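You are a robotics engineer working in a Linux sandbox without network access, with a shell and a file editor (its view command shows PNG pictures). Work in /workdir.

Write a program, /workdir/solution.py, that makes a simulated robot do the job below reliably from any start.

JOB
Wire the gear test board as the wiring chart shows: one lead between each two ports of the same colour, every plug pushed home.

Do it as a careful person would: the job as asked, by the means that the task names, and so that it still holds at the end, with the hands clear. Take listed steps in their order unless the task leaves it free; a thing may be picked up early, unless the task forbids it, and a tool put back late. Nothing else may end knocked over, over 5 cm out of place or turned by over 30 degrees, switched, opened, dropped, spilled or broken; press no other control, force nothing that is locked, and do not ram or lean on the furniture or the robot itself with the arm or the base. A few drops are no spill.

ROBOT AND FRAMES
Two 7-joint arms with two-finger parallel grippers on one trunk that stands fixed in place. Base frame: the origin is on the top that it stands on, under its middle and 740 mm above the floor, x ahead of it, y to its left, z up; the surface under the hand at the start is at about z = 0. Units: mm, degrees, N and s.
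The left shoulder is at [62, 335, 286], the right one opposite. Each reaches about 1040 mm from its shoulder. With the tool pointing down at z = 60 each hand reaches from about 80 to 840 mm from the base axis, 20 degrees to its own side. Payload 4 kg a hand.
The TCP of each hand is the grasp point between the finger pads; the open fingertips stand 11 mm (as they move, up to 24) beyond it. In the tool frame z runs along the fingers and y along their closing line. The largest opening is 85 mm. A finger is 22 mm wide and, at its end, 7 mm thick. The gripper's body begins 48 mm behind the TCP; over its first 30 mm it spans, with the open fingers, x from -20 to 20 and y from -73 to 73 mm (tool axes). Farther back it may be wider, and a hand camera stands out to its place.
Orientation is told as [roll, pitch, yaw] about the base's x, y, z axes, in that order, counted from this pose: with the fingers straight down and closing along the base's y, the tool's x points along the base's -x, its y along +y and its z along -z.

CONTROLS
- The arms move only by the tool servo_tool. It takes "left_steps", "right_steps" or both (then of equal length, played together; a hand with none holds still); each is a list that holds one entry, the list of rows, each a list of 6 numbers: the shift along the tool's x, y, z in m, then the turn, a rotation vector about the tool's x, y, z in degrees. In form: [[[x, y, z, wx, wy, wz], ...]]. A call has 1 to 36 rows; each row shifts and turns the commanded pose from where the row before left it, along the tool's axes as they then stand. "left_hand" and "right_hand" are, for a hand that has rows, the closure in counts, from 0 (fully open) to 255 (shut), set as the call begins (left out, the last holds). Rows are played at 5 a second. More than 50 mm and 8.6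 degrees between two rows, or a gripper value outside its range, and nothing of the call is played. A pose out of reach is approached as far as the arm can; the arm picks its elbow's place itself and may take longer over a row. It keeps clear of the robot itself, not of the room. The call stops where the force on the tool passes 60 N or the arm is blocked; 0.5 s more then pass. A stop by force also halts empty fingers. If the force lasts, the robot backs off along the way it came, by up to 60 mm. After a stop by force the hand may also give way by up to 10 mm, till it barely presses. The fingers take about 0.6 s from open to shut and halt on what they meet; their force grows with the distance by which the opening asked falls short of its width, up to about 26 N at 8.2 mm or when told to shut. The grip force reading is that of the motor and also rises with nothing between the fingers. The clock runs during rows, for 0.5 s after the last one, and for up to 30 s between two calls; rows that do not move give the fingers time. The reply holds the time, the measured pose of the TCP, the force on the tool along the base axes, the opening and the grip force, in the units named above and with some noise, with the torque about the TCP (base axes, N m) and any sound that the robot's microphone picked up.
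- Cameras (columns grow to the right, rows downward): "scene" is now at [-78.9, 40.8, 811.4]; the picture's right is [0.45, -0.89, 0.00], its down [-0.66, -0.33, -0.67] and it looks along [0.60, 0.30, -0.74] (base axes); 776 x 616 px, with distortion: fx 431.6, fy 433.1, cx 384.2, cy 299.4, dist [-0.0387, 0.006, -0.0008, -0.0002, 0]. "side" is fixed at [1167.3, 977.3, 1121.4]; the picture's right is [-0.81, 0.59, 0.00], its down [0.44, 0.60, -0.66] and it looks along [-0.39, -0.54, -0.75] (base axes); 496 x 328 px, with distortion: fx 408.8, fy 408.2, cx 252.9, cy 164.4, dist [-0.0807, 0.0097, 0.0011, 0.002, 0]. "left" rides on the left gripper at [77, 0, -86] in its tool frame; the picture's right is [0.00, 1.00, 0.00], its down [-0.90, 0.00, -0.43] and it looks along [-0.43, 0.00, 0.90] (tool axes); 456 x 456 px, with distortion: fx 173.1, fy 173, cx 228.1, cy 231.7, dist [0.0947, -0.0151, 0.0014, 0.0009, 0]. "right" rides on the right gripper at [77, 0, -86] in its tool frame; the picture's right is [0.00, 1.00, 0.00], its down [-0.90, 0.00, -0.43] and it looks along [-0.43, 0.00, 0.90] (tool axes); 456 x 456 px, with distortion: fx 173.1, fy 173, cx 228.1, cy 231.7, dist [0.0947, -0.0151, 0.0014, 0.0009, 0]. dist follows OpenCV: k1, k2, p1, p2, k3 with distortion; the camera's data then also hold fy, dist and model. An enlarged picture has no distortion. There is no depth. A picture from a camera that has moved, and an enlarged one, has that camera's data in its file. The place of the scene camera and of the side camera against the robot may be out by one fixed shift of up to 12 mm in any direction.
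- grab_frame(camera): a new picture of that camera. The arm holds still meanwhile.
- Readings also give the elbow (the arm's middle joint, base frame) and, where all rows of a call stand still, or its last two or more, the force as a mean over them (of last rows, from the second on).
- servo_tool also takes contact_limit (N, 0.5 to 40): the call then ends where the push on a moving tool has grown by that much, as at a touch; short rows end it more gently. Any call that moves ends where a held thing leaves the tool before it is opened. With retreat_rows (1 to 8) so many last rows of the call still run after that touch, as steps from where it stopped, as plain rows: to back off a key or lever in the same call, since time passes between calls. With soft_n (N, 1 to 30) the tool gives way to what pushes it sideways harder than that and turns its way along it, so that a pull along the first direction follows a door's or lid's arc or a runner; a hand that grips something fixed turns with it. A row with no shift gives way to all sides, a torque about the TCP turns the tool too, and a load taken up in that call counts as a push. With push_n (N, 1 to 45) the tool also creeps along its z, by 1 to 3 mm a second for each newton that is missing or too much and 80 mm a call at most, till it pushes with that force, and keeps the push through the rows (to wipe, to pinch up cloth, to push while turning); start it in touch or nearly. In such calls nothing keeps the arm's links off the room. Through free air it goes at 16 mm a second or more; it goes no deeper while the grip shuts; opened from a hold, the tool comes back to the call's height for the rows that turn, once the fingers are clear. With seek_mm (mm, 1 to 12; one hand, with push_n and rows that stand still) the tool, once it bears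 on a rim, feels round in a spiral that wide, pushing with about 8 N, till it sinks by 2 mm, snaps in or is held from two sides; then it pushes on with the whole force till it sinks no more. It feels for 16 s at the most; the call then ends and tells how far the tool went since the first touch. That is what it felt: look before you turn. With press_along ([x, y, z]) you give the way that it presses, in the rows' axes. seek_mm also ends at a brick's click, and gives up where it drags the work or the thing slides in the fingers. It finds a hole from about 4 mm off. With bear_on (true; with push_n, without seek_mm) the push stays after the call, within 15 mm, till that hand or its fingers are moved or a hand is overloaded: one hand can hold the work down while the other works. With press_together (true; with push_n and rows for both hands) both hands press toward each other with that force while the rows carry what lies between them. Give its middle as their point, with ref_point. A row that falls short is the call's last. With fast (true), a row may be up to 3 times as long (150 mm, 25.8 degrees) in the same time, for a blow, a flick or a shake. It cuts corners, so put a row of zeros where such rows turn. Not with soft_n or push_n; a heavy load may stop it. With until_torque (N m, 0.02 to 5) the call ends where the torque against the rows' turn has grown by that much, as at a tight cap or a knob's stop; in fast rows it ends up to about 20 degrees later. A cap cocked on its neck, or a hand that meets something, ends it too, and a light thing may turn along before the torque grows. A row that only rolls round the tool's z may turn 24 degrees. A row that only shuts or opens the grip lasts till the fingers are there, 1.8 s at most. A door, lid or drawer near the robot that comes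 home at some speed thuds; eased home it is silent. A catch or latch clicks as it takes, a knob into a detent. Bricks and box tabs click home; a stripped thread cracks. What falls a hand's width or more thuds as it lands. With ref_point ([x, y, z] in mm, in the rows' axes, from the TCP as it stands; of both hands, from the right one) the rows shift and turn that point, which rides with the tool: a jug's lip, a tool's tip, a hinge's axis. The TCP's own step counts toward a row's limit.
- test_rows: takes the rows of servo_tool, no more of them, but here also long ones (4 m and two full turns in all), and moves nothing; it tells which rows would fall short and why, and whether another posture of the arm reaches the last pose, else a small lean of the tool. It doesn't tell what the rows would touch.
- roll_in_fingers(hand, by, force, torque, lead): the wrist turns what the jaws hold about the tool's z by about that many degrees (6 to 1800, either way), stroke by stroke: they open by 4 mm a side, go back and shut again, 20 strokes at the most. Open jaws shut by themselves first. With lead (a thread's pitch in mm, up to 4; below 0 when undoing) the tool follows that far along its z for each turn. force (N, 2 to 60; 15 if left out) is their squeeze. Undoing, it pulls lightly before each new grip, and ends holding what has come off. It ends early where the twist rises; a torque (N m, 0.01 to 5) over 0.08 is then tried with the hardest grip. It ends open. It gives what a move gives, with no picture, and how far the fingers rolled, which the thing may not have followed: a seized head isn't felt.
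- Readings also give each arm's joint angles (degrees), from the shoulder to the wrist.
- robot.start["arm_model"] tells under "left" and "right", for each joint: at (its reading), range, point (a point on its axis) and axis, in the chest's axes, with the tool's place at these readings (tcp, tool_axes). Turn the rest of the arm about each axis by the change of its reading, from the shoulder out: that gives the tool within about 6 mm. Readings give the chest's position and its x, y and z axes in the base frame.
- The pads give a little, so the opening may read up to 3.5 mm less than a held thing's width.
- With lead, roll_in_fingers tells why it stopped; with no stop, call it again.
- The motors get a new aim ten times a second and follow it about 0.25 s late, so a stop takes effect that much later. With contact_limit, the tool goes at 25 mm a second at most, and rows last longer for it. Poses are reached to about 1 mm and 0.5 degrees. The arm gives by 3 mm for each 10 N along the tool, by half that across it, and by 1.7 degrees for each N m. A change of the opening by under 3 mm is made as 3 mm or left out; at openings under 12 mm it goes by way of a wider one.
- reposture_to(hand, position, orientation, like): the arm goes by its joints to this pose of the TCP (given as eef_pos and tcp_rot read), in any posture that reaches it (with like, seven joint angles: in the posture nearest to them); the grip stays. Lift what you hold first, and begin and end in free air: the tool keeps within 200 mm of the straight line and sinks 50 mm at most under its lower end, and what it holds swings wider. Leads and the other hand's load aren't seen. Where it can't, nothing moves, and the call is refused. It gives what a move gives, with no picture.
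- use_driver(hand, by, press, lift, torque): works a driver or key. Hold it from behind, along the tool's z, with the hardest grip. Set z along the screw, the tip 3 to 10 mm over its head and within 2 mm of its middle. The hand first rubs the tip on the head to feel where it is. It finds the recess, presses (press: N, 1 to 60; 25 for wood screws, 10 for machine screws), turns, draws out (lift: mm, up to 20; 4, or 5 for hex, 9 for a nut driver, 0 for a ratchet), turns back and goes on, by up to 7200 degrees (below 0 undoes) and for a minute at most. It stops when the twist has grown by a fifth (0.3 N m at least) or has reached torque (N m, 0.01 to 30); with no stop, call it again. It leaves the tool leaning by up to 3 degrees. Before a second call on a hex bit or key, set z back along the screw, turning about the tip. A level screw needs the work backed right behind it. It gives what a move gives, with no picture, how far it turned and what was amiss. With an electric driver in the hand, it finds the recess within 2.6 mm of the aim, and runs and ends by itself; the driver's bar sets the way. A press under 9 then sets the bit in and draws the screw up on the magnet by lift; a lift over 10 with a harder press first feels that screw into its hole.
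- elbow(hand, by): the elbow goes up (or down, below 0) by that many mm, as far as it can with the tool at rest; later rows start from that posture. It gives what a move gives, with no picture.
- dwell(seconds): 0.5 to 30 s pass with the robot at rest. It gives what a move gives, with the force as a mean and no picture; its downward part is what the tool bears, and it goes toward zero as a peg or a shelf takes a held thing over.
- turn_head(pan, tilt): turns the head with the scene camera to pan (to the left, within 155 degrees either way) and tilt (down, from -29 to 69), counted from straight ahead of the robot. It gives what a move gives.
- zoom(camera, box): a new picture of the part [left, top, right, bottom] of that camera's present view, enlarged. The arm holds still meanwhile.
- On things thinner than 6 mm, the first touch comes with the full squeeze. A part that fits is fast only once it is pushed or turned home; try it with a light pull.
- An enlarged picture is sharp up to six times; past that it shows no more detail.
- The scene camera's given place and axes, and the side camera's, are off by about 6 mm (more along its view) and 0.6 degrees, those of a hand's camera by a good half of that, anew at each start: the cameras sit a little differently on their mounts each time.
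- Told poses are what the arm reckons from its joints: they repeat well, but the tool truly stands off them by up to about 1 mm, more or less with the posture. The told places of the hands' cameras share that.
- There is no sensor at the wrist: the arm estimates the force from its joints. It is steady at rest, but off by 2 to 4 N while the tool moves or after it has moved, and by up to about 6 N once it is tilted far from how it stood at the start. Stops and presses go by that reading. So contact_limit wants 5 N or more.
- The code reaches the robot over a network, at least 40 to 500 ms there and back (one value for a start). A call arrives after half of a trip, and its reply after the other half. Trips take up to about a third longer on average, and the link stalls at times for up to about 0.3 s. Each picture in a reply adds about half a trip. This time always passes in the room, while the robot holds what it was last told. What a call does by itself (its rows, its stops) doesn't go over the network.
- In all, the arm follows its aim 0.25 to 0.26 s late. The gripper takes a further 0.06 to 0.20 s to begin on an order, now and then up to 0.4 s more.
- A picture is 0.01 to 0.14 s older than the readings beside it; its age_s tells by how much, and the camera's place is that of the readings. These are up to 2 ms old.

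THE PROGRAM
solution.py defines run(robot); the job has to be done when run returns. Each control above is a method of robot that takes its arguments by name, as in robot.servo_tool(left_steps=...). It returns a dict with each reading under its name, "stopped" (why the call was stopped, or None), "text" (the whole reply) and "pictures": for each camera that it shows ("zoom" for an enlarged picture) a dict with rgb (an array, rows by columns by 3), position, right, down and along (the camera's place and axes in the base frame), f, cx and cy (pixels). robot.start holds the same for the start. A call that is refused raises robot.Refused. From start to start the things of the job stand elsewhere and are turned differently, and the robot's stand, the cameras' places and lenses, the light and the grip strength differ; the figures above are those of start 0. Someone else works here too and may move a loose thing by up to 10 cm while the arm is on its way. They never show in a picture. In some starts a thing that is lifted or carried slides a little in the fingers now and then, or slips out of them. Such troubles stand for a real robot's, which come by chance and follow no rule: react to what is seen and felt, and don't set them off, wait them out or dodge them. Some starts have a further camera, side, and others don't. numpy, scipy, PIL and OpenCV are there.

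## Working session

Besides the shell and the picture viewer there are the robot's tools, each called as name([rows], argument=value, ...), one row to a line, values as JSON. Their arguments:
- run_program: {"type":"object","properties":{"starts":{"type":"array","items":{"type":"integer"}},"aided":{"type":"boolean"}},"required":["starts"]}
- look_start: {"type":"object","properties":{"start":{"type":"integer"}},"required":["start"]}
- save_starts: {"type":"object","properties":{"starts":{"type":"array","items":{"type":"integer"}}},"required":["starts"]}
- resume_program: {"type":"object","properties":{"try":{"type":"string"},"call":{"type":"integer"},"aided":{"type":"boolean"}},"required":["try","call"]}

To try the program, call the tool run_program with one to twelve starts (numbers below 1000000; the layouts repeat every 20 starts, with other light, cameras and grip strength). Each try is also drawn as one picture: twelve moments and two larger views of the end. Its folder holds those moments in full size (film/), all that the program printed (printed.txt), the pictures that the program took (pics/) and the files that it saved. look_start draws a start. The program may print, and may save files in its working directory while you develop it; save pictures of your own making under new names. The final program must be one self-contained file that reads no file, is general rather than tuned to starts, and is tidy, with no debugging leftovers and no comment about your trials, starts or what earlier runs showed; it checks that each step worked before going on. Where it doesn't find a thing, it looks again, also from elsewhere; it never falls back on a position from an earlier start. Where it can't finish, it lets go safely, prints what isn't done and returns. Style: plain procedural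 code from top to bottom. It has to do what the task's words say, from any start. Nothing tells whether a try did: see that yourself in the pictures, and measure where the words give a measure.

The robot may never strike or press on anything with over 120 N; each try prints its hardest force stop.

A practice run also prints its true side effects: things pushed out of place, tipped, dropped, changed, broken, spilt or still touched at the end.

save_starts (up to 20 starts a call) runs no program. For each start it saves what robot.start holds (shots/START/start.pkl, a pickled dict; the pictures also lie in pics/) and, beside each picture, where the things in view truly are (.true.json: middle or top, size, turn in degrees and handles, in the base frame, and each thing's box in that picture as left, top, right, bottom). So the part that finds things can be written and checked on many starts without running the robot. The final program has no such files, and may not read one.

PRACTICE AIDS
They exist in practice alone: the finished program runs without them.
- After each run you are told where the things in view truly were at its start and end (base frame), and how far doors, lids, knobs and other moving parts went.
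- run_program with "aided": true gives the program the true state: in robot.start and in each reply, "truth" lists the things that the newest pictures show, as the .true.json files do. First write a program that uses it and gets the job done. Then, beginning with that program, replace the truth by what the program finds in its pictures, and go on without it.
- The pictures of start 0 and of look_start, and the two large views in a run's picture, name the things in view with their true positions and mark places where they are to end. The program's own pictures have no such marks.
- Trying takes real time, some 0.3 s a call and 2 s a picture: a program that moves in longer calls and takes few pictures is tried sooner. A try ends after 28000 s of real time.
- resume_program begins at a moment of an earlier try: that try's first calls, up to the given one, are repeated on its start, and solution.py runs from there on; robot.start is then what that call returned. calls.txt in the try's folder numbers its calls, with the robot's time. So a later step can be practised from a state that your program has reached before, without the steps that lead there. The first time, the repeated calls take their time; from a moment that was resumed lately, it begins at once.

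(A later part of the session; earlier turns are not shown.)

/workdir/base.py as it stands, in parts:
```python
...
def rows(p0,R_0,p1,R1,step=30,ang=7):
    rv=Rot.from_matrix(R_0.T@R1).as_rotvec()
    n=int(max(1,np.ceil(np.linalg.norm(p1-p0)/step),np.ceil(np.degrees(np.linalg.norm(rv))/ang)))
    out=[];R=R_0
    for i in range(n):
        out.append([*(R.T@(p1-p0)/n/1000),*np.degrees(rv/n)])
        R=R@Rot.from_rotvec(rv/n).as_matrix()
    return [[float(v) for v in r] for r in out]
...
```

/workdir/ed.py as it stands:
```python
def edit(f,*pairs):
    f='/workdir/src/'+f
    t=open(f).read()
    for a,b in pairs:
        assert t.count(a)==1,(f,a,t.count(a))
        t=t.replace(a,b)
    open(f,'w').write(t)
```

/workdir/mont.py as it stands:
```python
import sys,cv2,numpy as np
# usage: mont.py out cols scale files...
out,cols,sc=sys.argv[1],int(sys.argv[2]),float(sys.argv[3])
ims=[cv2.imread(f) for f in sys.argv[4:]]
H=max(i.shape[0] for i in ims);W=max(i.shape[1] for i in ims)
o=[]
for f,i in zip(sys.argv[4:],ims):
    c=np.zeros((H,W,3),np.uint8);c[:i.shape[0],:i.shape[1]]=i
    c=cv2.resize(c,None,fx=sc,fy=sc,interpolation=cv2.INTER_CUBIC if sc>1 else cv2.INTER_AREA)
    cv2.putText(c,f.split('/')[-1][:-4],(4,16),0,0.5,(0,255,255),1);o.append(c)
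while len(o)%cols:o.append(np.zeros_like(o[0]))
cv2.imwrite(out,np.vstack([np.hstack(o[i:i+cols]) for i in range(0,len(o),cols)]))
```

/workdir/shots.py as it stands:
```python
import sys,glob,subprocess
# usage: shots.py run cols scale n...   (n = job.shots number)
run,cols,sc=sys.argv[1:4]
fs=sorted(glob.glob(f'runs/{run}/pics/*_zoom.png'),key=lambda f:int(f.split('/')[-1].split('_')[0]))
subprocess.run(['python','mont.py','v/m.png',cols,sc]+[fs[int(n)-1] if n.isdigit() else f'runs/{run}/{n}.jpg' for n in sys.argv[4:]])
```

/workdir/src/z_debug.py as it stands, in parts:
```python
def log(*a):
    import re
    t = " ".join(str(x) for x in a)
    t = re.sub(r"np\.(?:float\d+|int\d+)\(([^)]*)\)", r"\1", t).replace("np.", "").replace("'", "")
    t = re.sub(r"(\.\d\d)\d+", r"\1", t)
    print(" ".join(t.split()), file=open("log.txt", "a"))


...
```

run_program(starts=[0,3,4,8,1,2], aided=true)

```text
start 0: the program ran to its end; ended at 772 s after 502 calls; force stops 0; side effects: none; picture: runs/012_start0/film.png
truly, at the start (base frame, mm): gear lead middle [735.0, -34.0, 2.0]; white plug middle [643.0, -52.0, 6.0], turned 89.0 degrees; white plug middle [643.0, -13.0, 6.0], turned 89.0 degrees; gear lead middle [691.0, 133.0, 2.0]; white plug middle [622.0, 67.0, 6.0], turned 122.0 degrees; white plug middle [603.0, 101.0, 6.0], turned 122.0 degrees; gear lead middle [738.0, 180.0, 3.0]; white plug middle [645.0, 166.0, 6.0], turned 89.0 degrees; white plug middle [646.0, 204.0, 5.0], turned 86.0 degrees; gear lead middle [691.0, 272.0, 2.0]; white plug middle [598.0, 257.0, 6.0], turned 88.0 degrees; white plug middle [599.0, 295.0, 6.0], turned 88.0 degrees; gear lead middle [745.0, 365.0, 2.0]; white plug middle [656.0, 333.0, 6.0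], turned 98.0 degrees; white plug middle [651.0, 370.0, 6.0], turned 98.0 degrees; gear lead middle [773.0, 441.0, 2.0]
truly, at the end (base frame, mm): gear lead middle [654.0, 2.0, 15.0]; white plug middle [563.0, -27.0, 30.0], turned 90.0 degrees; white plug middle [563.0, 28.0, 30.0], turned 90.0 degrees; gear lead middle [654.0, 86.0, 16.0]; white plug middle [563.0, 60.0, 30.0], turned 90.0 degrees; white plug middle [563.0, 115.0, 30.0], turned 90.0 degrees; gear lead middle [653.0, 188.0, 16.0]; white plug middle [563.0, 147.0, 30.0], turned 90.0 degrees; white plug middle [563.0, 234.0, 30.0], turned 90.0 degrees; gear lead middle [652.0, 234.0, 16.0]; white plug middle [563.0, 179.0, 30.0], turned 90.0 degrees; white plug middle [563.0, 289.0, 30.0], turned 90.0 degrees; gear lead middle [648.0, 389.0, 15.0]; white plug middle [563.0, 321.0, 30.0], turned 90.0 degrees; white plug middle [563.0, 463.0, 30.0], turned 90.0 degrees; gear lead middle [652.0, 414.0, 17.0]
seated 16 setbacks 1 put downs 1

start 3: the program ran to its end; ended at 752 s after 536 calls; force stops 0; side effects: none; picture: runs/012_start3/film.png
truly, at the start (base frame, mm): gear lead middle [822.0, 22.0, 2.0]; white plug middle [731.0, -3.0, 6.0], turned 93.0 degrees; white plug middle [729.0, 35.0, 6.0], turned 93.0 degrees; gear lead middle [807.0, 112.0, 2.0]; white plug middle [722.0, 71.0, 6.0], turned 104.0 degrees; white plug middle [713.0, 108.0, 6.0], turned 104.0 degrees; gear lead middle [804.0, 173.0, 2.0]; white plug middle [711.0, 163.0, 6.0], turned 84.0 degrees; white plug middle [714.0, 201.0, 6.0], turned 84.0 degrees; gear lead middle [788.0, 243.0, 2.0]; white plug middle [694.0, 246.0, 6.0], turned 76.0 degrees; white plug middle [703.0,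 283.0, 6.0], turned 77.0 degrees; gear lead middle [665.0, 267.0, 3.0]; white plug middle [601.0, 217.0, 6.0], turned 62.0 degrees; white plug middle [618.0, 251.0, 6.0], turned 62.0 degrees; gear lead middle [799.0, 427.0, 3.0]
truly, at the end (base frame, mm): gear lead middle [654.0, -2.0, 16.0]; white plug middle [563.0, -27.0, 30.0], turned 90.0 degrees; white plug middle [563.0, 28.0, 30.0], turned 90.0 degrees; gear lead middle [654.0, 87.0, 16.0]; white plug middle [563.0, 60.0, 30.0], turned 90.0 degrees; white plug middle [563.0, 115.0, 30.0], turned 90.0 degrees; gear lead middle [613.0, 169.0, 69.0]; white plug middle [563.0, 147.0, 30.0], turned 90.0 degrees; white plug middle [563.0, 234.0, 30.0], turned 90.0 degrees; gear lead middle [652.0, 235.0, 16.0]; white plug middle [563.0, 179.0, 30.0], turned 90.0 degrees; white plug middle [563.0, 289.0, 30.0], turned 90.0 degrees; gear lead middle [639.0, 412.0, 16.0]; white plug middle [563.0, 321.0, 30.0], turned 90.0 degrees; white plug middle [563.0, 463.0, 30.0], turned 90.0 degrees; gear lead middle [648.0, 427.0, 17.0]
seated 16 setbacks 1 put downs 4

start 4: the program ran to its end; ended at 811 s after 498 calls; force stops 0; side effects: none; picture: runs/012_start4/film.png
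truly, at the start (base frame, mm): gear lead middle [778.0, -34.0, 2.0]; white plug middle [685.0, -50.0, 6.0], turned 88.0 degrees; white plug middle [686.0, -12.0, 6.0], turned 88.0 degrees; gear lead middle [709.0, 15.0, 2.0]; white plug middle [613.0, 28.0, 6.0], turned 59.0 degrees; white plug middle [633.0, 60.0, 6.0], turned 59.0 degrees; gear lead middle [763.0, 245.0, 2.0]; white plug middle [674.0, 213.0, 6.0], turned 98.0 degrees; white plug middle [669.0, 251.0, 6.0], turned 98.0 degrees; gear lead middle [689.0, 174.0, 2.0]; white plug middle [595.0, 183.0, 6.0], turned 73.0 degrees; white plug middle [606.0, 219.0, 6.0], turned 73.0 degrees; gear lead middle [661.0, 291.0, 2.0]; white plug middle [570.0, 269.0, 6.0], turned 92.0 degrees; white plug middle [568.0, 307.0, 6.0], turned 92.0 degrees; gear lead middle [719.0, 342.0, 2.0]
truly, at the end (base frame, mm): gear lead middle [604.0, -51.0, 16.0]; white plug middle [513.0, -77.0, 30.0], turned 90.0 degrees; white plug middle [513.0, -22.0, 30.0], turned 90.0 degrees; gear lead middle [602.0, 53.0, 16.0]; white plug middle [513.0, 10.0, 30.0], turned 90.0 degrees; white plug middle [513.0, 65.0, 30.0], turned 90.0 degrees; gear lead middle [602.0, 183.0, 16.0]; white plug middle [513.0, 129.0, 30.0], turned 90.0 degrees; white plug middle [513.0, 239.0, 30.0], turned 90.0 degrees; gear lead middle [603.0, 140.0, 15.0]; white plug middle [513.0, 97.0, 30.0], turned 90.0 degrees; white plug middle [513.0, 184.0, 30.0], turned 90.0 degrees; gear lead middle [599.0, 341.0, 17.0]; white plug middle [513.0, 271.0, 30.0], turned 90.0 degrees; white plug middle [513.0, 413.0, 30.0], turned 90.0 degrees; gear lead middle [601.0, 351.0, 11.0]
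seated 16 setbacks 0 put downs 1

start 8: the program ran to its end; ended at 815 s after 563 calls; force stops 0; side effects: none; picture: runs/012_start8/film.png
truly, at the start (base frame, mm): gear lead middle [790.0, -2.0, 2.0]; white plug middle [701.0, -35.0, 6.0], turned 99.0 degrees; white plug middle [696.0, 3.0, 6.0], turned 99.0 degrees; gear lead middle [845.0, 193.0, 1.0]; white plug middle [752.0, 177.0, 6.0], turned 88.0 degrees; white plug middle [754.0, 215.0, 6.0], turned 87.0 degrees; gear lead middle [752.0, 131.0, 2.0]; white plug middle [657.0, 129.0, 6.0], turned 79.0 degrees; white plug middle [664.0, 167.0, 6.0], turned 79.0 degrees; gear lead middle [769.0, 296.0, 4.0]; white plug middle [694.0, 243.0, 5.0], turned 112.0 degrees; white plug middle [688.0, 253.0, 6.0], turned 114.0 degrees; gear lead middle [726.0, 304.0, 10.0]; white plug middle [793.0, 221.0, 6.0], turned -103.0 degrees; white plug middle [621.0, 373.0, 5.0], turned 65.0 degrees; gear lead middle [734.0, 425.0, 2.0]
truly, at the end (base frame, mm): gear lead middle [654.0, 1.0, 15.0]; white plug middle [563.0, -27.0, 30.0], turned 90.0 degrees; white plug middle [563.0, 28.0, 30.0], turned 90.0 degrees; gear lead middle [653.0, 189.0, 15.0]; white plug middle [563.0, 147.0, 30.0], turned 90.0 degrees; white plug middle [563.0, 234.0, 30.0], turned 90.0 degrees; gear lead middle [654.0, 86.0, 16.0]; white plug middle [563.0, 60.0, 30.0], turned 90.0 degrees; white plug middle [563.0, 115.0, 30.0], turned 90.0 degrees; gear lead middle [632.0, 271.0, 21.0]; white plug middle [563.0, 179.0, 30.0], turned 91.0 degrees; white plug middle [563.0, 289.0, 30.0], turned 90.0 degrees; gear lead middle [634.0, 385.0, 22.0]; white plug middle [563.0, 376.0, 30.0], turned 90.0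 degrees; white plug middle [563.0, 431.0, 30.0], turned 90.0 degrees; gear lead middle [645.0, 382.0, 17.0]
seated 16 setbacks 2 put downs 6

start 1: the program ran to its end; ended at 901 s after 607 calls; force stops 0; side effects: none; picture: runs/012_start1/film.png
truly, at the start (base frame, mm): gear lead middle [714.0, -216.0, 2.0]; white plug middle [628.0, -176.0, 6.0], turned 54.0 degrees; white plug middle [651.0, -146.0, 6.0], turned 54.0 degrees; gear lead middle [748.0, -48.0, 2.0]; white plug middle [655.0, -64.0, 6.0], turned 88.0 degrees; white plug middle [656.0, -26.0, 6.0], turned 88.0 degrees; gear lead middle [672.0, 5.0, 2.0]; white plug middle [581.0, -17.0, 6.0], turned 91.0 degrees; white plug middle [580.0, 21.0, 6.0], turned 91.0 degrees; gear lead middle [634.0, 124.0, 2.0]; white plug middle [542.0, 112.0, 6.0], turned 89.0 degrees; white plug middle [542.0, 151.0, 6.0], turned 89.0 degrees; gear lead middle [723.0, 164.0, 2.0]; white plug middle [629.0, 150.0, 6.0], turned 86.0 degrees; white plug middle [632.0, 189.0, 6.0], turned 86.0 degrees; gear lead middle [679.0, 233.0, 2.0]
truly, at the end (base frame, mm): gear lead middle [604.0, -149.0, 16.0]; white plug middle [513.0, -177.0, 30.0], turned 90.0 degrees; white plug middle [513.0, -122.0, 30.0], turned 90.0 degrees; gear lead middle [604.0, -64.0, 16.0]; white plug middle [513.0, -90.0, 30.0], turned 90.0 degrees; white plug middle [513.0, -35.0, 30.0], turned 90.0 degrees; gear lead middle [603.0, 41.0, 15.0]; white plug middle [513.0, -3.0, 30.0], turned 90.0 degrees; white plug middle [513.0, 84.0, 30.0], turned 90.0 degrees; gear lead middle [603.0, 80.0, 19.0]; white plug middle [517.0, 28.0, 32.0], turned 87.0 degrees; white plug middle [513.0, 139.0, 30.0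], turned 90.0 degrees; gear lead middle [599.0, 243.0, 18.0]; white plug middle [513.0, 171.0, 30.0], turned 90.0 degrees; white plug middle [513.0, 313.0, 30.0], turned 90.0 degrees; gear lead middle [604.0, 254.0, 15.0]
seated 16 setbacks 0 put downs 0

start 2: the program ran to its end; ended at 995 s after 560 calls; force stops 0; side effects: none; picture: runs/012_start2/film.png
truly, at the start (base frame, mm): gear lead middle [752.0, -48.0, 2.0]; white plug middle [659.0, -37.0, 6.0], turned 72.0 degrees; white plug middle [671.0, -1.0, 6.0], turned 72.0 degrees; gear lead middle [748.0, 87.0, 2.0]; white plug middle [655.0, 71.0, 6.0], turned 88.0 degrees; white plug middle [656.0, 109.0, 6.0], turned 88.0 degrees; gear lead middle [766.0, 144.0, 2.0]; white plug middle [672.0, 148.0, 6.0], turned 76.0 degrees; white plug middle [682.0, 185.0, 6.0], turned 76.0 degrees; gear lead middle [734.0, 249.0, 2.0]; white plug middle [640.0, 239.0, 6.0], turned 84.0 degrees; white plug middle [644.0, 277.0, 6.0], turned 84.0 degrees; gear lead middle [780.0, 364.0, 2.0]; white plug middle [689.0, 339.0, 6.0], turned 94.0 degrees; white plug middle [687.0, 376.0, 6.0], turned 94.0 degrees; gear lead middle [713.0, 398.0, 4.0]
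truly, at the end (base frame, mm): gear lead middle [654.0, 2.0, 16.0]; white plug middle [563.0, -27.0, 30.0], turned 90.0 degrees; white plug middle [563.0, 28.0, 30.0], turned 90.0 degrees; gear lead middle [654.0, 87.0, 16.0]; white plug middle [563.0, 60.0, 30.0], turned 90.0 degrees; white plug middle [563.0, 115.0, 30.0], turned 90.0 degrees; gear lead middle [653.0, 188.0, 15.0]; white plug middle [563.0, 147.0, 30.0], turned 90.0 degrees; white plug middle [563.0, 234.0, 30.0], turned 90.0 degrees; gear lead middle [651.0, 241.0, 17.0]; white plug middle [563.0, 179.0, 30.0], turned 90.0 degrees; white plug middle [563.0, 289.0, 30.0], turned 90.0 degrees; gear lead middle [647.0, 388.0, 16.0]; white plug middle [563.0, 321.0, 30.0], turned 90.0 degrees; white plug middle [563.0, 463.0, 30.0], turned 90.0 degrees; gear lead middle [584.0, 455.0, 38.0]
seated 16 setbacks 3 put downs 5
```

```bash
cd /workdir
python lg.py 012_start1; grep -n "^wire 5 " -A40 runs/012_start1/log.txt | grep -v "^[0-9]*-    " | cut -c1-330 | head -12; grep "^SURVEY" runs/012_start1/log.txt | sed -E 's/.*SURVEY ([0-9]+).*\(5, ([^)]*)\), \([67].*/\1 \2/' | cut -c1-30 | tr '\n' ';'
```

```text
calib left 26  [ -0.09 -0.25 0.3 0.9 0.4 -5.16 497.49 -177.77 29.98 -0.1 ] rms 0.14
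calib right 18  [ -0.1 -0.22 0.4 1.98 0.46 -1.03 500.02 -177.91 29.99 -0.03] rms 0.14
SURVEY 13 shot 74 t 597.9 plugs 4 seated 12 minlike 1.43 leads [(2,3,-4),(0,1,-4)] tails [] 
wire 5 [540. 112. 6.] -2 [left, 0, 0, 0, True_, -0.96]
close 75 [([-0.1, -0.6], 3, 1.47), ([0.3, 37.8], 2, 1.49)]
take c0.7 st11 op21 direct touch 0.2 floor 0.2 width 10.8
shot 76 [(array([2.5, 0.9, 0.3]), 90, 91.0)]
held dip -0.2 nose -0.7 aside 0.0 [0.19 0.14]
push short [-0. -1.7 -2. ] 12.8:3(1,-1) 10.7:2(1,-1) 9.1:2(1,-2) 8.2:4(1,-2) 7.1:7(1,-3) 6.7:11(0,-3) 6.6:12(-1,-3) 4.7:16(-3,-3) 4.0:18(-2,-4) 3.6:20(-2,-3) 2.8:23(-3,-4) 1.9:23(-3,-3) -0.0:24(-2,-2) -2.1:24(-3,-1)
check 5 80 2.15
behind, width 7.5
  STOP r 667.1 1 goal [501.2, 27.8, 42.6] [540.2, 26.9, 48.4] [-0.9, 2.2, 178.4] F [1.5, 3.0, -2.2] op 7.5 the arm was blocked; the commanded pose is no
push short [ 0. 0.9 -2. ] 3.5:2(-1,1) 3.4:7(1,-1) 3.5:11(1,-1) 3.5:15(2,-0) 3.5:19(1,0) 3.2:22(1,0) 3.2:26(2,-1) 3.1:29(3,-1) 3.0:30(3,-1) 2.8:32(1,-5) 2.8:32(1,-4) 2.7:33(-2,-4) 2.6:33(-2,-2) 2.5:34(-2,-2) 2.3:35(-4,-3)
check 5 81 2.17
SURVEY 14 shot 84 t 681.5 plugs 3 seated 12 minlike 1.42 leads [(1,2,-4)] tails [(7,0,[3.0,40.0])] 5:3.2
wire 7 [540. 147. 6.] -29 [left, 0, -6, 0, True_, 0.58]
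close 85 [([-0.8, -0.9], -1, 1.49)]
take c1.5 st5 op16 direct touch 0.2 floor 0.2 width 10.8
shot 86 [(array([ 2.5, 1. , -0. ]), 91, 90.0)]
held dip -0.2 nose -0.3 aside 0.0 [0.24 0.12]
push home -1.0:15(-0,-3)
check 5 90 2.40
behind, width 7.5
  STOP r 744.6 1 goal [501.8, 28.4, 42.6] [540.4, 27.1, 49.4] [-0.7, 2.1, 178.4] F [2.5, 1.9, -1.4] op 7.5 the arm was blocked; the commanded pose is no
push short [ 0. 1.3 -2. ] 4.0:4(-0,-0) 4.0:8(-0,-0) 3.9:11(1,-0) 3.8:16(2,-0) 3.7:19(2,-1) 3.6:22(2,-1) 3.6:26(3,-2) 3.5:30(3,-7) 3.3:32(4,-6) 3.2:33(2,-5) 3.1:34(1,-4) 2.9:36(-0,-4) 2.8:36(-1,-4) 2.5:38(-2,-2) 2.3:38(-3,-2)
check 5 91 1.68
SURVEY 15 shot 94 t 758.2 plugs 2 seated 13 minlike 1.48 leads [(0,1,-4)] tails [] 5:2.9
wire 11 [630. 188. 6.] -4 [left, 0, 0, 0, True_, -0.34]
close 95 [([0.3, -0.7], 1, 1.47), ([-2.3, -39.6], -2, 1.5)]
take c0.0 st5 op21 direct touch 0.1 floor 0.1 width 10.8
shot 96 [(array([ 0.7, 2.1, -0.5]), 90, 90.0)]
held dip 0.9 nose -0.2 aside 0.0 [0.24 0.1 ]
push home -0.1:17(-1,-2)
check 5 100 1.66
behind, width 7.5
  STOP r 828.8 1 goal [501.3, 28.3, 42.6] [540.5, 27.2, 48.9] [-0.7, 2.4, 178.4] F [2.4, 1.6, -1.8] op 7.5 the arm was blocked; the commanded pose is no
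push short [ 0. 1.3 -2. ] 3.5:2(0,1) 3.3:6(1,-0) 3.3:9(2,-0) 3.3:13(2,-0) 3.2:16(3,-1) 3.4:21(3,-1) 3.4:24(3,-1) 3.3:27(3,-1) 3.0:30(4,-0) 2.8:31(2,-4) 2.7:32(1,-3) 2.7:33(-0,-3) 2.5:34(-2,-2) 2.2:36(-2,-2) 2.1:36(-3,-1)
check 5 101 1.66
SURVEY 16 shot 104 t 842.5 plugs 1 seated 14 minlike 1.47 leads [] tails [(8,0,[3.0,40.0])] 5:2.9
wire 8 [619. 154. 6.] 62 [left, 0, 0, 0, True_, -0.43]
close 105 [([1.0, -0.8], -1, 1.5)]
take c0.0 st5 op21 direct touch 0.1 floor 0.1 width 10.8
shot 106 [(array([1.5, 0.9, 0.7]), 90, 91.0)]
held dip 0.2 nose -1.4 aside -0.0 [0.23 0.09]
push home -0.8:19(-1,-4)
check 5 110 1.45
SURVEY 17 shot 116 t 899.5 plugs 0 seated 16 minlike 9 leads [] tails [] 5:2.6
415:wire 5 [540. 112. 6.] -2 [left, 0, 0, 0, True_, -0.96]
417-close 75 [([-0.1, -0.6], 3, 1.47), ([0.3, 37.8], 2, 1.49)]
422-take c0.7 st11 op21 direct touch 0.2 floor 0.2 width 10.8
425-shot 76 [(array([2.5, 0.9, 0.3]), 90, 91.0)]
426-held dip -0.2 nose -0.7 aside 0.0 [0.19 0.14]
427-hole [0.1 0.1] 1.0
442-push short [-0. -1.7 -2. ] 12.8:3(1,-1) 10.7:2(1,-1) 9.1:2(1,-2) 8.2:4(1,-2) 7.1:7(1,-3) 6.7:11(0,-3) 6.6:12(-1,-3) 4.7:16(-3,-3) 4.0:18(-2,-4) 3.6:20(-2,-3) 2.8:23(-3,-4) 1.9:23(-3,-3) -0.0:24(-2,-2) -2.1:24(-3,-1)
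449-check 5 80 2.15
453-behind, width 7.5
1 8, 1;SURVEY 2 shot 19 t 103.3 plugs;SURVEY 3 shot 24 t 143.7 plugs;SURVEY 4 shot 29 t 182.0 plugs;SURVEY 5 shot 34 t 217.9 plugs;SURVEY 6 shot 39 t 267.7 plugs;SURVEY 7 shot 44 t 316.5 plugs;SURVEY 8 shot 49 t 366.6 plugs;SURVEY 9 shot 54 t 414.2 plugs;SURVEY 10 shot 59 t 462.1 plug;SURVEY 11 shot 64 t 513.5 plug;SURVEY 12 shot 69 t 556.2 plug;SURVEY 13 shot 74 t 597.9 plug;14 3.2;15 2.9;16 2.9;17 2.6;/workdir/lg.py:25: DeprecationWarning: 'count' is passed as positional argument
  if l.startswith('calib'): l=re.sub(r'\[[\d, ]*\]','',l,1)
```

```bash
cd /workdir && sed -i "s/'',l,1)/'',l,count=1)/" lg.py; python shots.py 012_start1 4 0.9 75 76 80 81 91 101 110 86; grep -n "^behind" -B4 -A26 runs/012_start1/log.txt | head -34 | sed -E 's/ q \[[^]]*\]//; s/^[0-9]+-    //' | cut -c1-170; grep -h "^push" runs/012_start*/log.txt | awk '{for(i=1;i<=NF;i++) if($i ~ /S$/){split($(i-1),a,"[:(]"); split($(i-2),b,"[:(]"); printf "%d ", (a[2]>b[2]?a[2]:b[2])}}'
```

```text
449-check 5 80 2.15
r 648.6 4 goal [541.4, 28.1, 67.4] [540.1, 26.7, 67.4] [0.1, -0.1, -179.9] F [-0.5, 0.0, 1.6] op 18.5 el [324.2, -128.0, 543.9] None []
r 650.3 5 goal [541.4, 28.1, 47.4] [540.8, 27.0, 47.4] [0.2, -0.1, -179.9] F [-0.7, -0.2, 1.0] op 18.5 el [330.0, -123.9, 533.8] None []
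r 652.2 3 goal [541.1, 27.6, 47.4] [541.2, 27.7, 47.5] [0.1, 0.0, 180.0] F [0.4, 1.8, 1.4] op 7.5 el [330.0, -123.9, 533.8] None []
453:behind, width 7.5
r 653.1 1 goal [538.7, 28.0, 47.3] [541.2, 27.6, 47.5] [0.1, 0.0, 179.9] F [2.3, 0.6, 2.4] op 7.5 el [330.0, -123.9, 533.8] None []
r 654.0 1 goal [536.2, 28.0, 47.2] [541.1, 27.4, 47.7] [-0.1, 0.5, 179.7] F [7.7, 2.9, 0.8] op 7.5 el [328.0, -124.1, 536.0] None []
r 654.9 1 goal [533.7, 28.0, 46.8] [541.2, 26.8, 48.0] [-0.1, 0.5, 179.3] F [11.1, 3.3, 0.7] op 7.5 el [328.0, -124.1, 536.0] None []
r 655.7 1 goal [531.2, 28.1, 46.5] [541.2, 26.7, 48.1] [0.0, 0.3, 179.3] F [15.6, 4.1, 1.3] op 7.5 el [329.1, -124.1, 535.9] None []
r 656.7 1 goal [528.7, 28.3, 46.2] [541.2, 26.5, 48.4] [0.0, 0.2, 179.1] F [19.5, 3.3, 1.5] op 7.5 el [329.0, -124.1, 535.0] None []
r 657.7 1 goal [526.2, 28.4, 46.0] [540.9, 26.5, 48.4] [0.0, 0.4, 179.0] F [22.7, 3.0, 1.4] op 7.5 el [328.2, -123.9, 537.0] None []
r 658.6 1 goal [523.7, 28.4, 45.7] [540.9, 26.1, 48.8] [0.1, 0.3, 178.8] F [26.4, 4.2, 0.2] op 7.5 el [328.2, -124.1, 536.1] None []
r 659.5 1 goal [521.2, 28.6, 45.4] [540.8, 25.8, 49.3] [0.0, 0.5, 178.7] F [29.2, 4.9, 0.4] op 7.5 el [326.9, -124.2, 537.0] None []
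r 660.4 1 goal [518.7, 28.8, 45.1] [540.7, 25.8, 49.6] [-0.3, 0.3, 178.8] F [30.7, 4.8, 0.0] op 7.5 el [327.9, -126.0, 538.1] None []
r 661.3 1 goal [516.2, 29.1, 44.9] [540.5, 25.7, 49.8] [-0.4, 0.6, 178.7] F [32.2, 3.0, -3.6] op 7.5 el [327.1, -125.8, 539.0] None []
r 662.2 1 goal [513.7, 29.1, 44.2] [540.5, 25.7, 50.0] [-0.5, 0.9, 178.7] F [32.9, 2.5, -2.3] op 7.5 el [326.1, -125.9, 540.0] None []
r 663.1 1 goal [511.2, 29.1, 43.7] [540.4, 25.7, 50.0] [-0.5, 0.9, 178.7] F [33.2, 0.3, -2.5] op 7.5 el [326.1, -125.9, 540.0] None []
r 664.0 1 goal [508.7, 29.0, 43.3] [540.3, 25.7, 50.1] [-0.7, 1.2, 178.7] F [33.7, -0.1, -0.9] op 7.5 el [325.1, -125.8, 542.1] None []
r 664.9 1 goal [506.2, 28.7, 43.0] [540.2, 25.7, 50.1] [-0.8, 1.5, 178.7] F [34.3, -0.7, -1.0] op 7.5 el [324.0, -127.0, 543.1] None []
r 665.8 1 goal [503.7, 28.4, 42.8] [540.0, 25.7, 50.2] [-1.0, 1.9, 178.6] F [35.6, -2.4, -1.3] op 7.5 el [322.0, -126.8, 545.0] None []
r 667.1 1 goal [501.2, 27.8, 42.6] [540.2, 26.9, 48.4] [-0.9, 2.2, 178.4] F [1.5, 3.0, -2.2] op 7.5 el [322.2, -125.0, 543.9] stopped in row 1 (right hand): the arm was b
470-push short [ 0. 0.9 -2. ] 3.5:2(-1,1) 3.4:7(1,-1) 3.5:11(1,-1) 3.5:15(2,-0) 3.5:19(1,0) 3.2:22(1,0) 3.2:26(2,-1) 3.1:29(3,-1) 3.0:30(3,-1) 2.8:32(1,-5) 2.8:32(1,-4) 2
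r 668.0 1 goal [540.2, 26.9, 48.4] [541.1, 27.3, 48.3] [-0.1, 0.1, 180.0] F [2.5, 3.6, -2.9] op 7.5 el [329.0, -125.1, 534.9] None ['stops so far: 1']
r 670.9 3 goal [540.2, 26.9, 48.4] [540.7, 28.6, 48.2] [-0.1, 0.1, 180.0] F [-1.3, -0.2, 1.4] op 17.9 el [328.9, -124.0, 534.9] None ['stops so far: 1']
r 672.4 4 goal [540.2, 26.9, 120.0] [539.4, 27.0, 121.8] [-0.1, -0.2, 180.0] F [0.5, 0.9, -0.4] op 17.9 el [309.9, -140.0, 566.0] None ['stops so far: 1']
r 673.8 1 goal [532.9, 28.2, 120.0] [532.8, 27.9, 121.1] [-0.1, -0.2, 180.0] F [0.4, 0.8, 0.9] op 42.8 el [305.9, -140.2, 568.9] None ['stops so far: 1']
475-check 5 81 2.17
r 675.2 2 goal [532.8, 28.1, 160.0] [533.1, 27.8, 160.2] [-0.1, -0.2, 180.0] F [-0.8, 0.5, 0.4] op 42.8 el [296.8, -147.0, 581.2] None ['stops so far: 1']
r 679.0 12 goal [527.0, -437.8, 340.0] [526.5, -436.4, 340.8] [0.2, 0.1, -180.0] F [0.2, 0.5, 1.0] op 42.8 el [223.0, -355.8, 673.1] None ['stops so far: 1']
l 681.5 9 goal [598.0, 142.1, 345.0] [598.4, 140.4, 343.5] [-0.4, 7.9, -179.8] F [0.3, 1.8, -1.6] op 83.2 el [256.0, 233.9, 645.0] None ['stops so far: 1']
479-SURVEY 14 shot 84 t 681.5 plugs 3 seated 12 minlike 1.42 leads [(1, 2, -4)] tails [(7, 0, [3.0, 40.0])] gaps [(0, 0.4), (1, 0.7), (2, 0.4), (3, 0.2), (4, 0.4), (5, 3.
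--
511-check 5 90 2.40
r 726.1 4 goal [541.6, 28.1, 67.4] [541.5, 28.3, 67.4] [0.2, 0.1, -180.0] F [-1.4, 0.4, 1.1] op 17.9 el [325.9, -130.1, 542.8] None ['stops so far: 1']
14 13 22 11 11 9 13 12 15 18 22 10 18 15 17 11 22 25 12 10 22 22 12 22 14 24 15 10 11 12 13 15 11 8 14 13 10 19 11 18 15 20 15 16 24 18 11 20 22 16 18 22 21 15 10 11 12 8 20 12 19 10 21 19 10 18 11 13 15 17 15 11 9 13 15 13 20 16 9 18 18 19 19 21 18 8 9 9 12 13 14 20 19 10 19 
```

View /workdir/v/m.png

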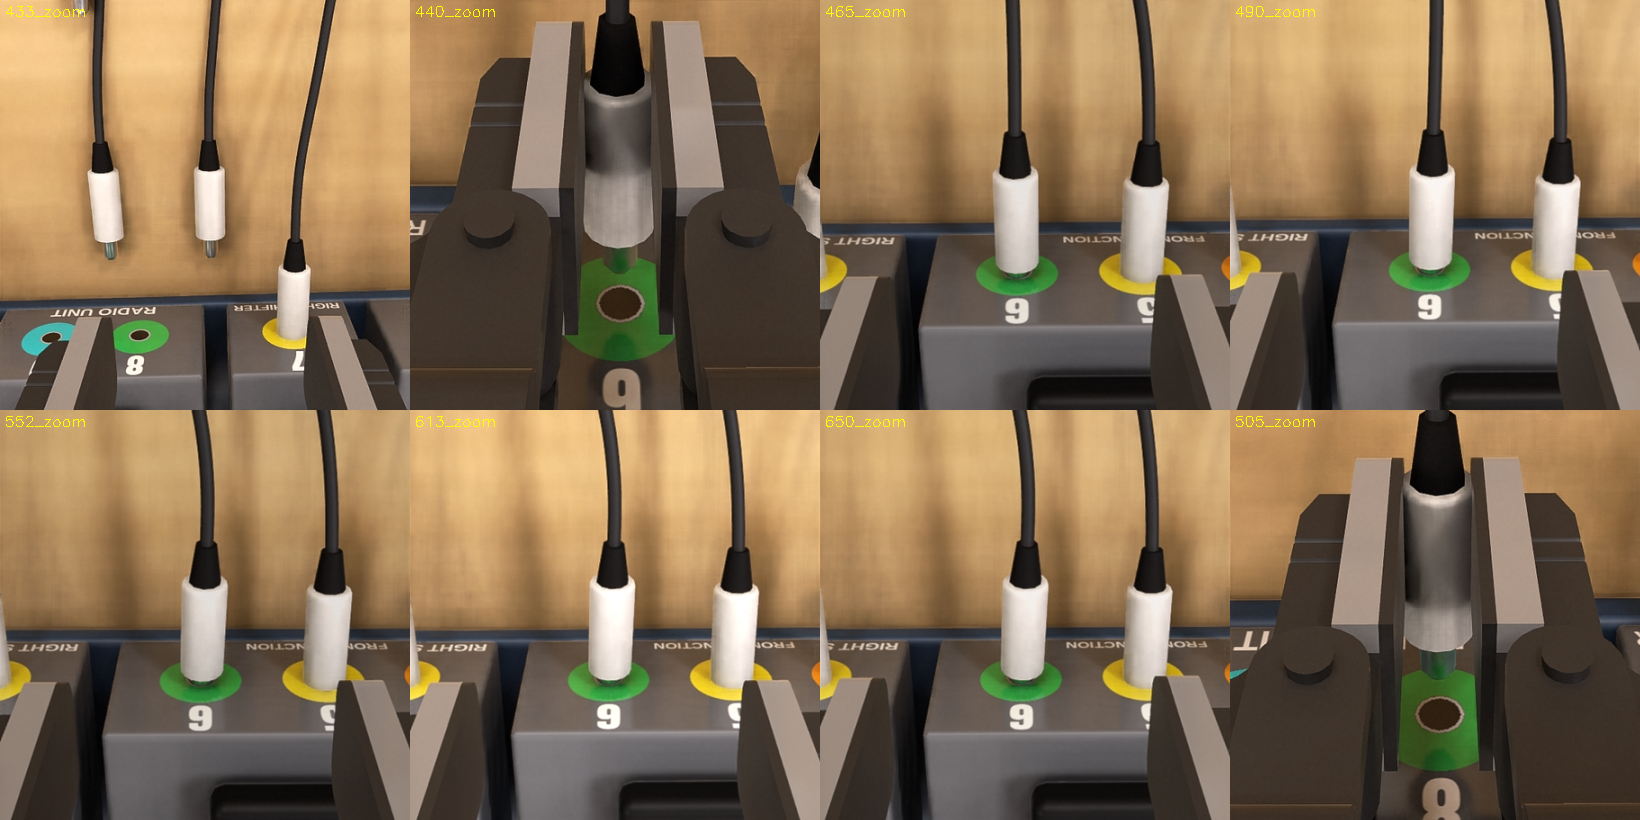

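```bash
cd /workdir && cat > pushes.py <<'E'
import sys,re,glob,numpy as np
def pushes(run):
    L=open(f'runs/{run}/log.txt').read().split('\n'); out=[]
    for i,l in enumerate(L):
        if l.startswith('wire'): port=int(l.split()[1])
        if l.startswith('take'): st=re.search(r'st(?:ation: )?(-?\d+)',l); st=st and int(st.group(1))
        if l.startswith('push'):
            n=len(re.findall(r'-?[\d.]+:-?\d+\(',l)); rows=[]
            for m in L[i-n:i]:
                if not m.startswith('    '): continue
                v=[np.array(eval(x)) for x in re.findall(r'\[[-\d., ]+\]',m)[:4]]; rows.append(np.concatenate(v))
            out.append((port,st,L[i-1].split()[0],l,np.array(rows)))
    return out
if __name__=='__main__':
  for run in sys.argv[1:]:
    print(run)
    for port,st,hand,l,r in pushes(run):
        k=[j for j,x in enumerate(re.findall(r'\)S?',l)) if 'S' in x]; k=k[0]-1 if k else len(r)-1
        if k<len(r)-1 and k>0 and r[k-1,3]-r[k,3]>2: k-=1
        print(f' p{port:2d}{hand} st{st} F {r[k,9]-r[0,9]:4.0f} Fy {r[k,10]-r[0,10]:3.0f} Fz {r[k,11]-r[0,11]:3.0f} dy {r[k,4]-r[0,1]:4.1f} dz {r[k,5]-r[0,2]:4.1f} aimdy {r[k,1]-r[0,1]:4.1f} aimdz {r[k,2]-r[0,2]:4.1f} lead {r[k,3]-r[k,0]:4.1f} rot {r[k,6]:4.1f} {r[k,7]:4.1f} {(r[k,8]+360)%360-180:4.1f}',l.split()[1])
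E
python pushes.py 012_start1 012_start0; python pushes.py 010_start0 | head -12
```

```text
012_start1
 p12l st5 F   20 Fy  -0 Fz  -2 dy  0.0 dz  0.2 aimdy -0.6 aimdz -3.2 lead 11.7 rot -0.1  0.1  0.0 home
 p14l st5 F   24 Fy   2 Fz  -5 dy -0.4 dz  0.2 aimdy -0.5 aimdz -3.5 lead 14.2 rot  0.1  0.0 -0.6 home
 p 9l st5 F   12 Fy  -2 Fz  -3 dy  0.0 dz  0.3 aimdy  0.1 aimdz -1.3 lead  6.8 rot -0.2  0.3  0.1 home
 p10l st5 F    8 Fy  -1 Fz   1 dy  0.2 dz  0.1 aimdy  0.0 aimdz -1.5 lead  5.0 rot  0.0 -0.1  0.0 home
 p 1r st5 F   20 Fy   1 Fz  -2 dy  0.7 dz  0.4 aimdy -1.3 aimdz -3.4 lead 13.7 rot -0.1  0.6 -0.7 home
 p 0r st5 F   20 Fy   2 Fz  -3 dy  0.5 dz  0.4 aimdy -0.5 aimdz -3.3 lead 12.8 rot  0.1  0.1 -0.7 home
 p 6r st5 F   12 Fy   1 Fz  -2 dy -0.2 dz -0.1 aimdy  0.3 aimdz -1.3 lead  7.1 rot -0.2  0.1 -0.5 home
 p 4r st5 F   21 Fy   3 Fz  -3 dy -0.7 dz  0.2 aimdy -0.1 aimdz -3.3 lead 13.7 rot -0.1  0.1 -1.1 home
 p 2r st5 F   11 Fy   2 Fz  -2 dy  0.8 dz  0.0 aimdy -0.1 aimdz -1.4 lead  7.0 rot  0.0 -0.2 -0.4 home
 p 3r st5 F   22 Fy   4 Fz  -2 dy  0.2 dz  0.9 aimdy  0.1 aimdz -3.4 lead 15.1 rot -0.3  0.4 -0.7 home
 p13l st5 F   14 Fy   1 Fz  -1 dy -0.1 dz  0.0 aimdy  0.2 aimdz -1.6 lead  8.3 rot -0.1  0.1 -0.1 home
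 p15l st5 F    9 Fy   0 Fz   0 dy -0.1 dz  0.0 aimdy  0.6 aimdz -1.0 lead  4.9 rot -21.6 -0.3  0.1 home
 p 5l st11 F   21 Fy  -4 Fz  -0 dy -0.1 dz  1.3 aimdy -0.4 aimdz -3.6 lead 15.8 rot -0.2 -0.1  0.5 short
 p 5r st11 F   -6 Fy   0 Fz  -3 dy -1.1 dz  1.2 aimdy -0.2 aimdz -4.6 lead 39.0 rot -0.9  2.2 -1.6 short
 p 7l st5 F   11 Fy   0 Fz  -1 dy  0.1 dz -0.3 aimdy  0.4 aimdz -2.0 lead  5.7 rot  0.2 -0.1 -0.1 home
 p 7r st5 F   -5 Fy   1 Fz  -3 dy -0.9 dz  2.4 aimdy  0.4 aimdz -4.4 lead 38.6 rot -0.7  2.1 -1.6 short
 p11l st5 F   11 Fy  -0 Fz  -1 dy -0.3 dz -0.3 aimdy -0.7 aimdz -1.1 lead  6.1 rot  0.1  0.2 -0.4 home
 p11r st5 F   -5 Fy   0 Fz  -3 dy -0.8 dz  1.7 aimdy  0.3 aimdz -4.6 lead 39.2 rot -0.7  2.4 -1.6 short
 p 8l st5 F   12 Fy  -1 Fz  -1 dy  0.1 dz  0.1 aimdy  0.4 aimdz -1.6 lead  7.3 rot -0.1  0.3 -0.1 home
012_start0
 p 2l st5 F   14 Fy  -2 Fz  -0 dy -0.7 dz  0.5 aimdy -0.5 aimdz -2.1 lead 10.2 rot  0.1  0.2  0.4 home
 p 3l st5 F   14 Fy  -1 Fz  -2 dy -0.6 dz  0.2 aimdy  0.1 aimdz -1.7 lead  8.1 rot  0.0  0.4  0.4 home
 p 1r st5 F   20 Fy   1 Fz  -4 dy -0.4 dz -0.3 aimdy  1.9 aimdz -3.3 lead 13.4 rot -0.2 -0.3 -0.7 home
 p 0r st5 F   10 Fy   1 Fz  -0 dy -0.6 dz  0.1 aimdy -0.2 aimdz -1.1 lead  5.4 rot -0.2  0.3 -0.5 home
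 p12l st5 F   10 Fy   1 Fz  -1 dy -0.2 dz  0.0 aimdy -0.7 aimdz -1.4 lead  6.0 rot  0.2 -0.4 -0.3 home
 p14l st5 F    8 Fy   0 Fz  -2 dy -0.3 dz  0.3 aimdy -0.3 aimdz -0.7 lead  4.7 rot -0.1  0.3  0.1 home
 p 4l st5 F   13 Fy  -1 Fz  -3 dy -0.6 dz -0.2 aimdy  0.0 aimdz -1.2 lead  6.0 rot  0.3  0.1  0.5 home
 p 6l st5 F   13 Fy  -2 Fz  -4 dy  0.0 dz  0.1 aimdy -0.1 aimdz -1.8 lead  7.4 rot -0.1  0.3  0.0 home
 p 7l st5 F   14 Fy   0 Fz  -5 dy  0.2 dz  0.3 aimdy -0.1 aimdz -1.8 lead 10.1 rot  0.1  0.8  0.2 home
 p 5l st9 F   16 Fy  -2 Fz  -5 dy -0.6 dz  0.1 aimdy  0.5 aimdz -2.3 lead 10.9 rot  0.1  0.4  0.5 home
 p13l st5 F   22 Fy   1 Fz  -2 dy -0.3 dz  0.2 aimdy -1.5 aimdz -3.1 lead 12.4 rot  0.0  0.3 -0.6 home
 p15l st5 F    9 Fy   2 Fz   0 dy -0.3 dz  0.4 aimdy  0.3 aimdz -1.4 lead  6.4 rot -21.8  0.0  0.1 home
 p 9l st5 F   18 Fy  -0 Fz  -2 dy -0.8 dz  0.3 aimdy -0.3 aimdz -2.8 lead 10.2 rot  0.1  0.5  0.2 home
 p10l st5 F   15 Fy   2 Fz  -3 dy -0.4 dz  0.2 aimdy -0.7 aimdz -1.2 lead  6.9 rot -0.1  0.1 -0.3 home
 p 8l st5 F   18 Fy  -1 Fz  -3 dy -0.9 dz  0.6 aimdy -0.9 aimdz -2.1 lead 12.4 rot -0.1  0.7  0.1 home
 p11l st5 F   10 Fy   2 Fz  -2 dy  0.1 dz  0.1 aimdy  0.0 aimdz -1.1 lead  5.1 rot  0.0 -3.3 -0.2 home
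010_start0
 p 2l st5 F   17 Fy  -2 Fz  -3 dy  0.1 dz  0.7 aimdy -0.3 aimdz -2.3 lead 11.8 rot  0.2  0.7  0.8 home
 p 3l st5 F   14 Fy  -2 Fz  -2 dy -0.5 dz  0.6 aimdy -0.1 aimdz -1.3 lead  8.8 rot  0.4  0.5  0.5 home
 p 1r st5 F   18 Fy   3 Fz  -3 dy  0.0 dz  0.1 aimdy  1.1 aimdz -2.5 lead 11.4 rot  0.1  0.3 -0.6 home
 p 0r st5 F    8 Fy   1 Fz  -2 dy  0.1 dz  0.4 aimdy  0.2 aimdz -0.5 lead  4.2 rot  0.2  0.3 -0.1 home
 p12l st5 F   12 Fy   0 Fz  -3 dy  0.0 dz  0.4 aimdy -0.4 aimdz -0.8 lead  6.2 rot  0.2  0.4 -0.4 home
 p14l st5 F   10 Fy   2 Fz  -2 dy  0.0 dz  0.2 aimdy -0.1 aimdz -0.7 lead  4.7 rot  0.1  0.0 -0.2 home
 p 4l st5 F   10 Fy  -1 Fz  -2 dy  0.0 dz -0.1 aimdy  0.0 aimdz -0.6 lead  5.2 rot  0.0 -0.3  0.2 home
 p 6l st5 F   14 Fy  -1 Fz  -3 dy  0.1 dz  0.1 aimdy -0.3 aimdz -1.1 lead  7.2 rot  0.0  0.0  0.1 home
 p 7l st5 F   18 Fy  -0 Fz  -5 dy -0.1 dz  0.4 aimdy  0.1 aimdz -2.2 lead 11.1 rot  0.2  0.4  0.0 home
 p 5l st9 F   19 Fy  -1 Fz  -5 dy -0.5 dz  0.5 aimdy -0.2 aimdz -2.0 lead 10.3 rot  0.1  0.1  0.2 home
 p13l st5 F   22 Fy   2 Fz  -4 dy -0.3 dz  0.6 aimdy -0.5 aimdz -3.3 lead 14.4 rot -0.2  0.6 -0.7 home
```

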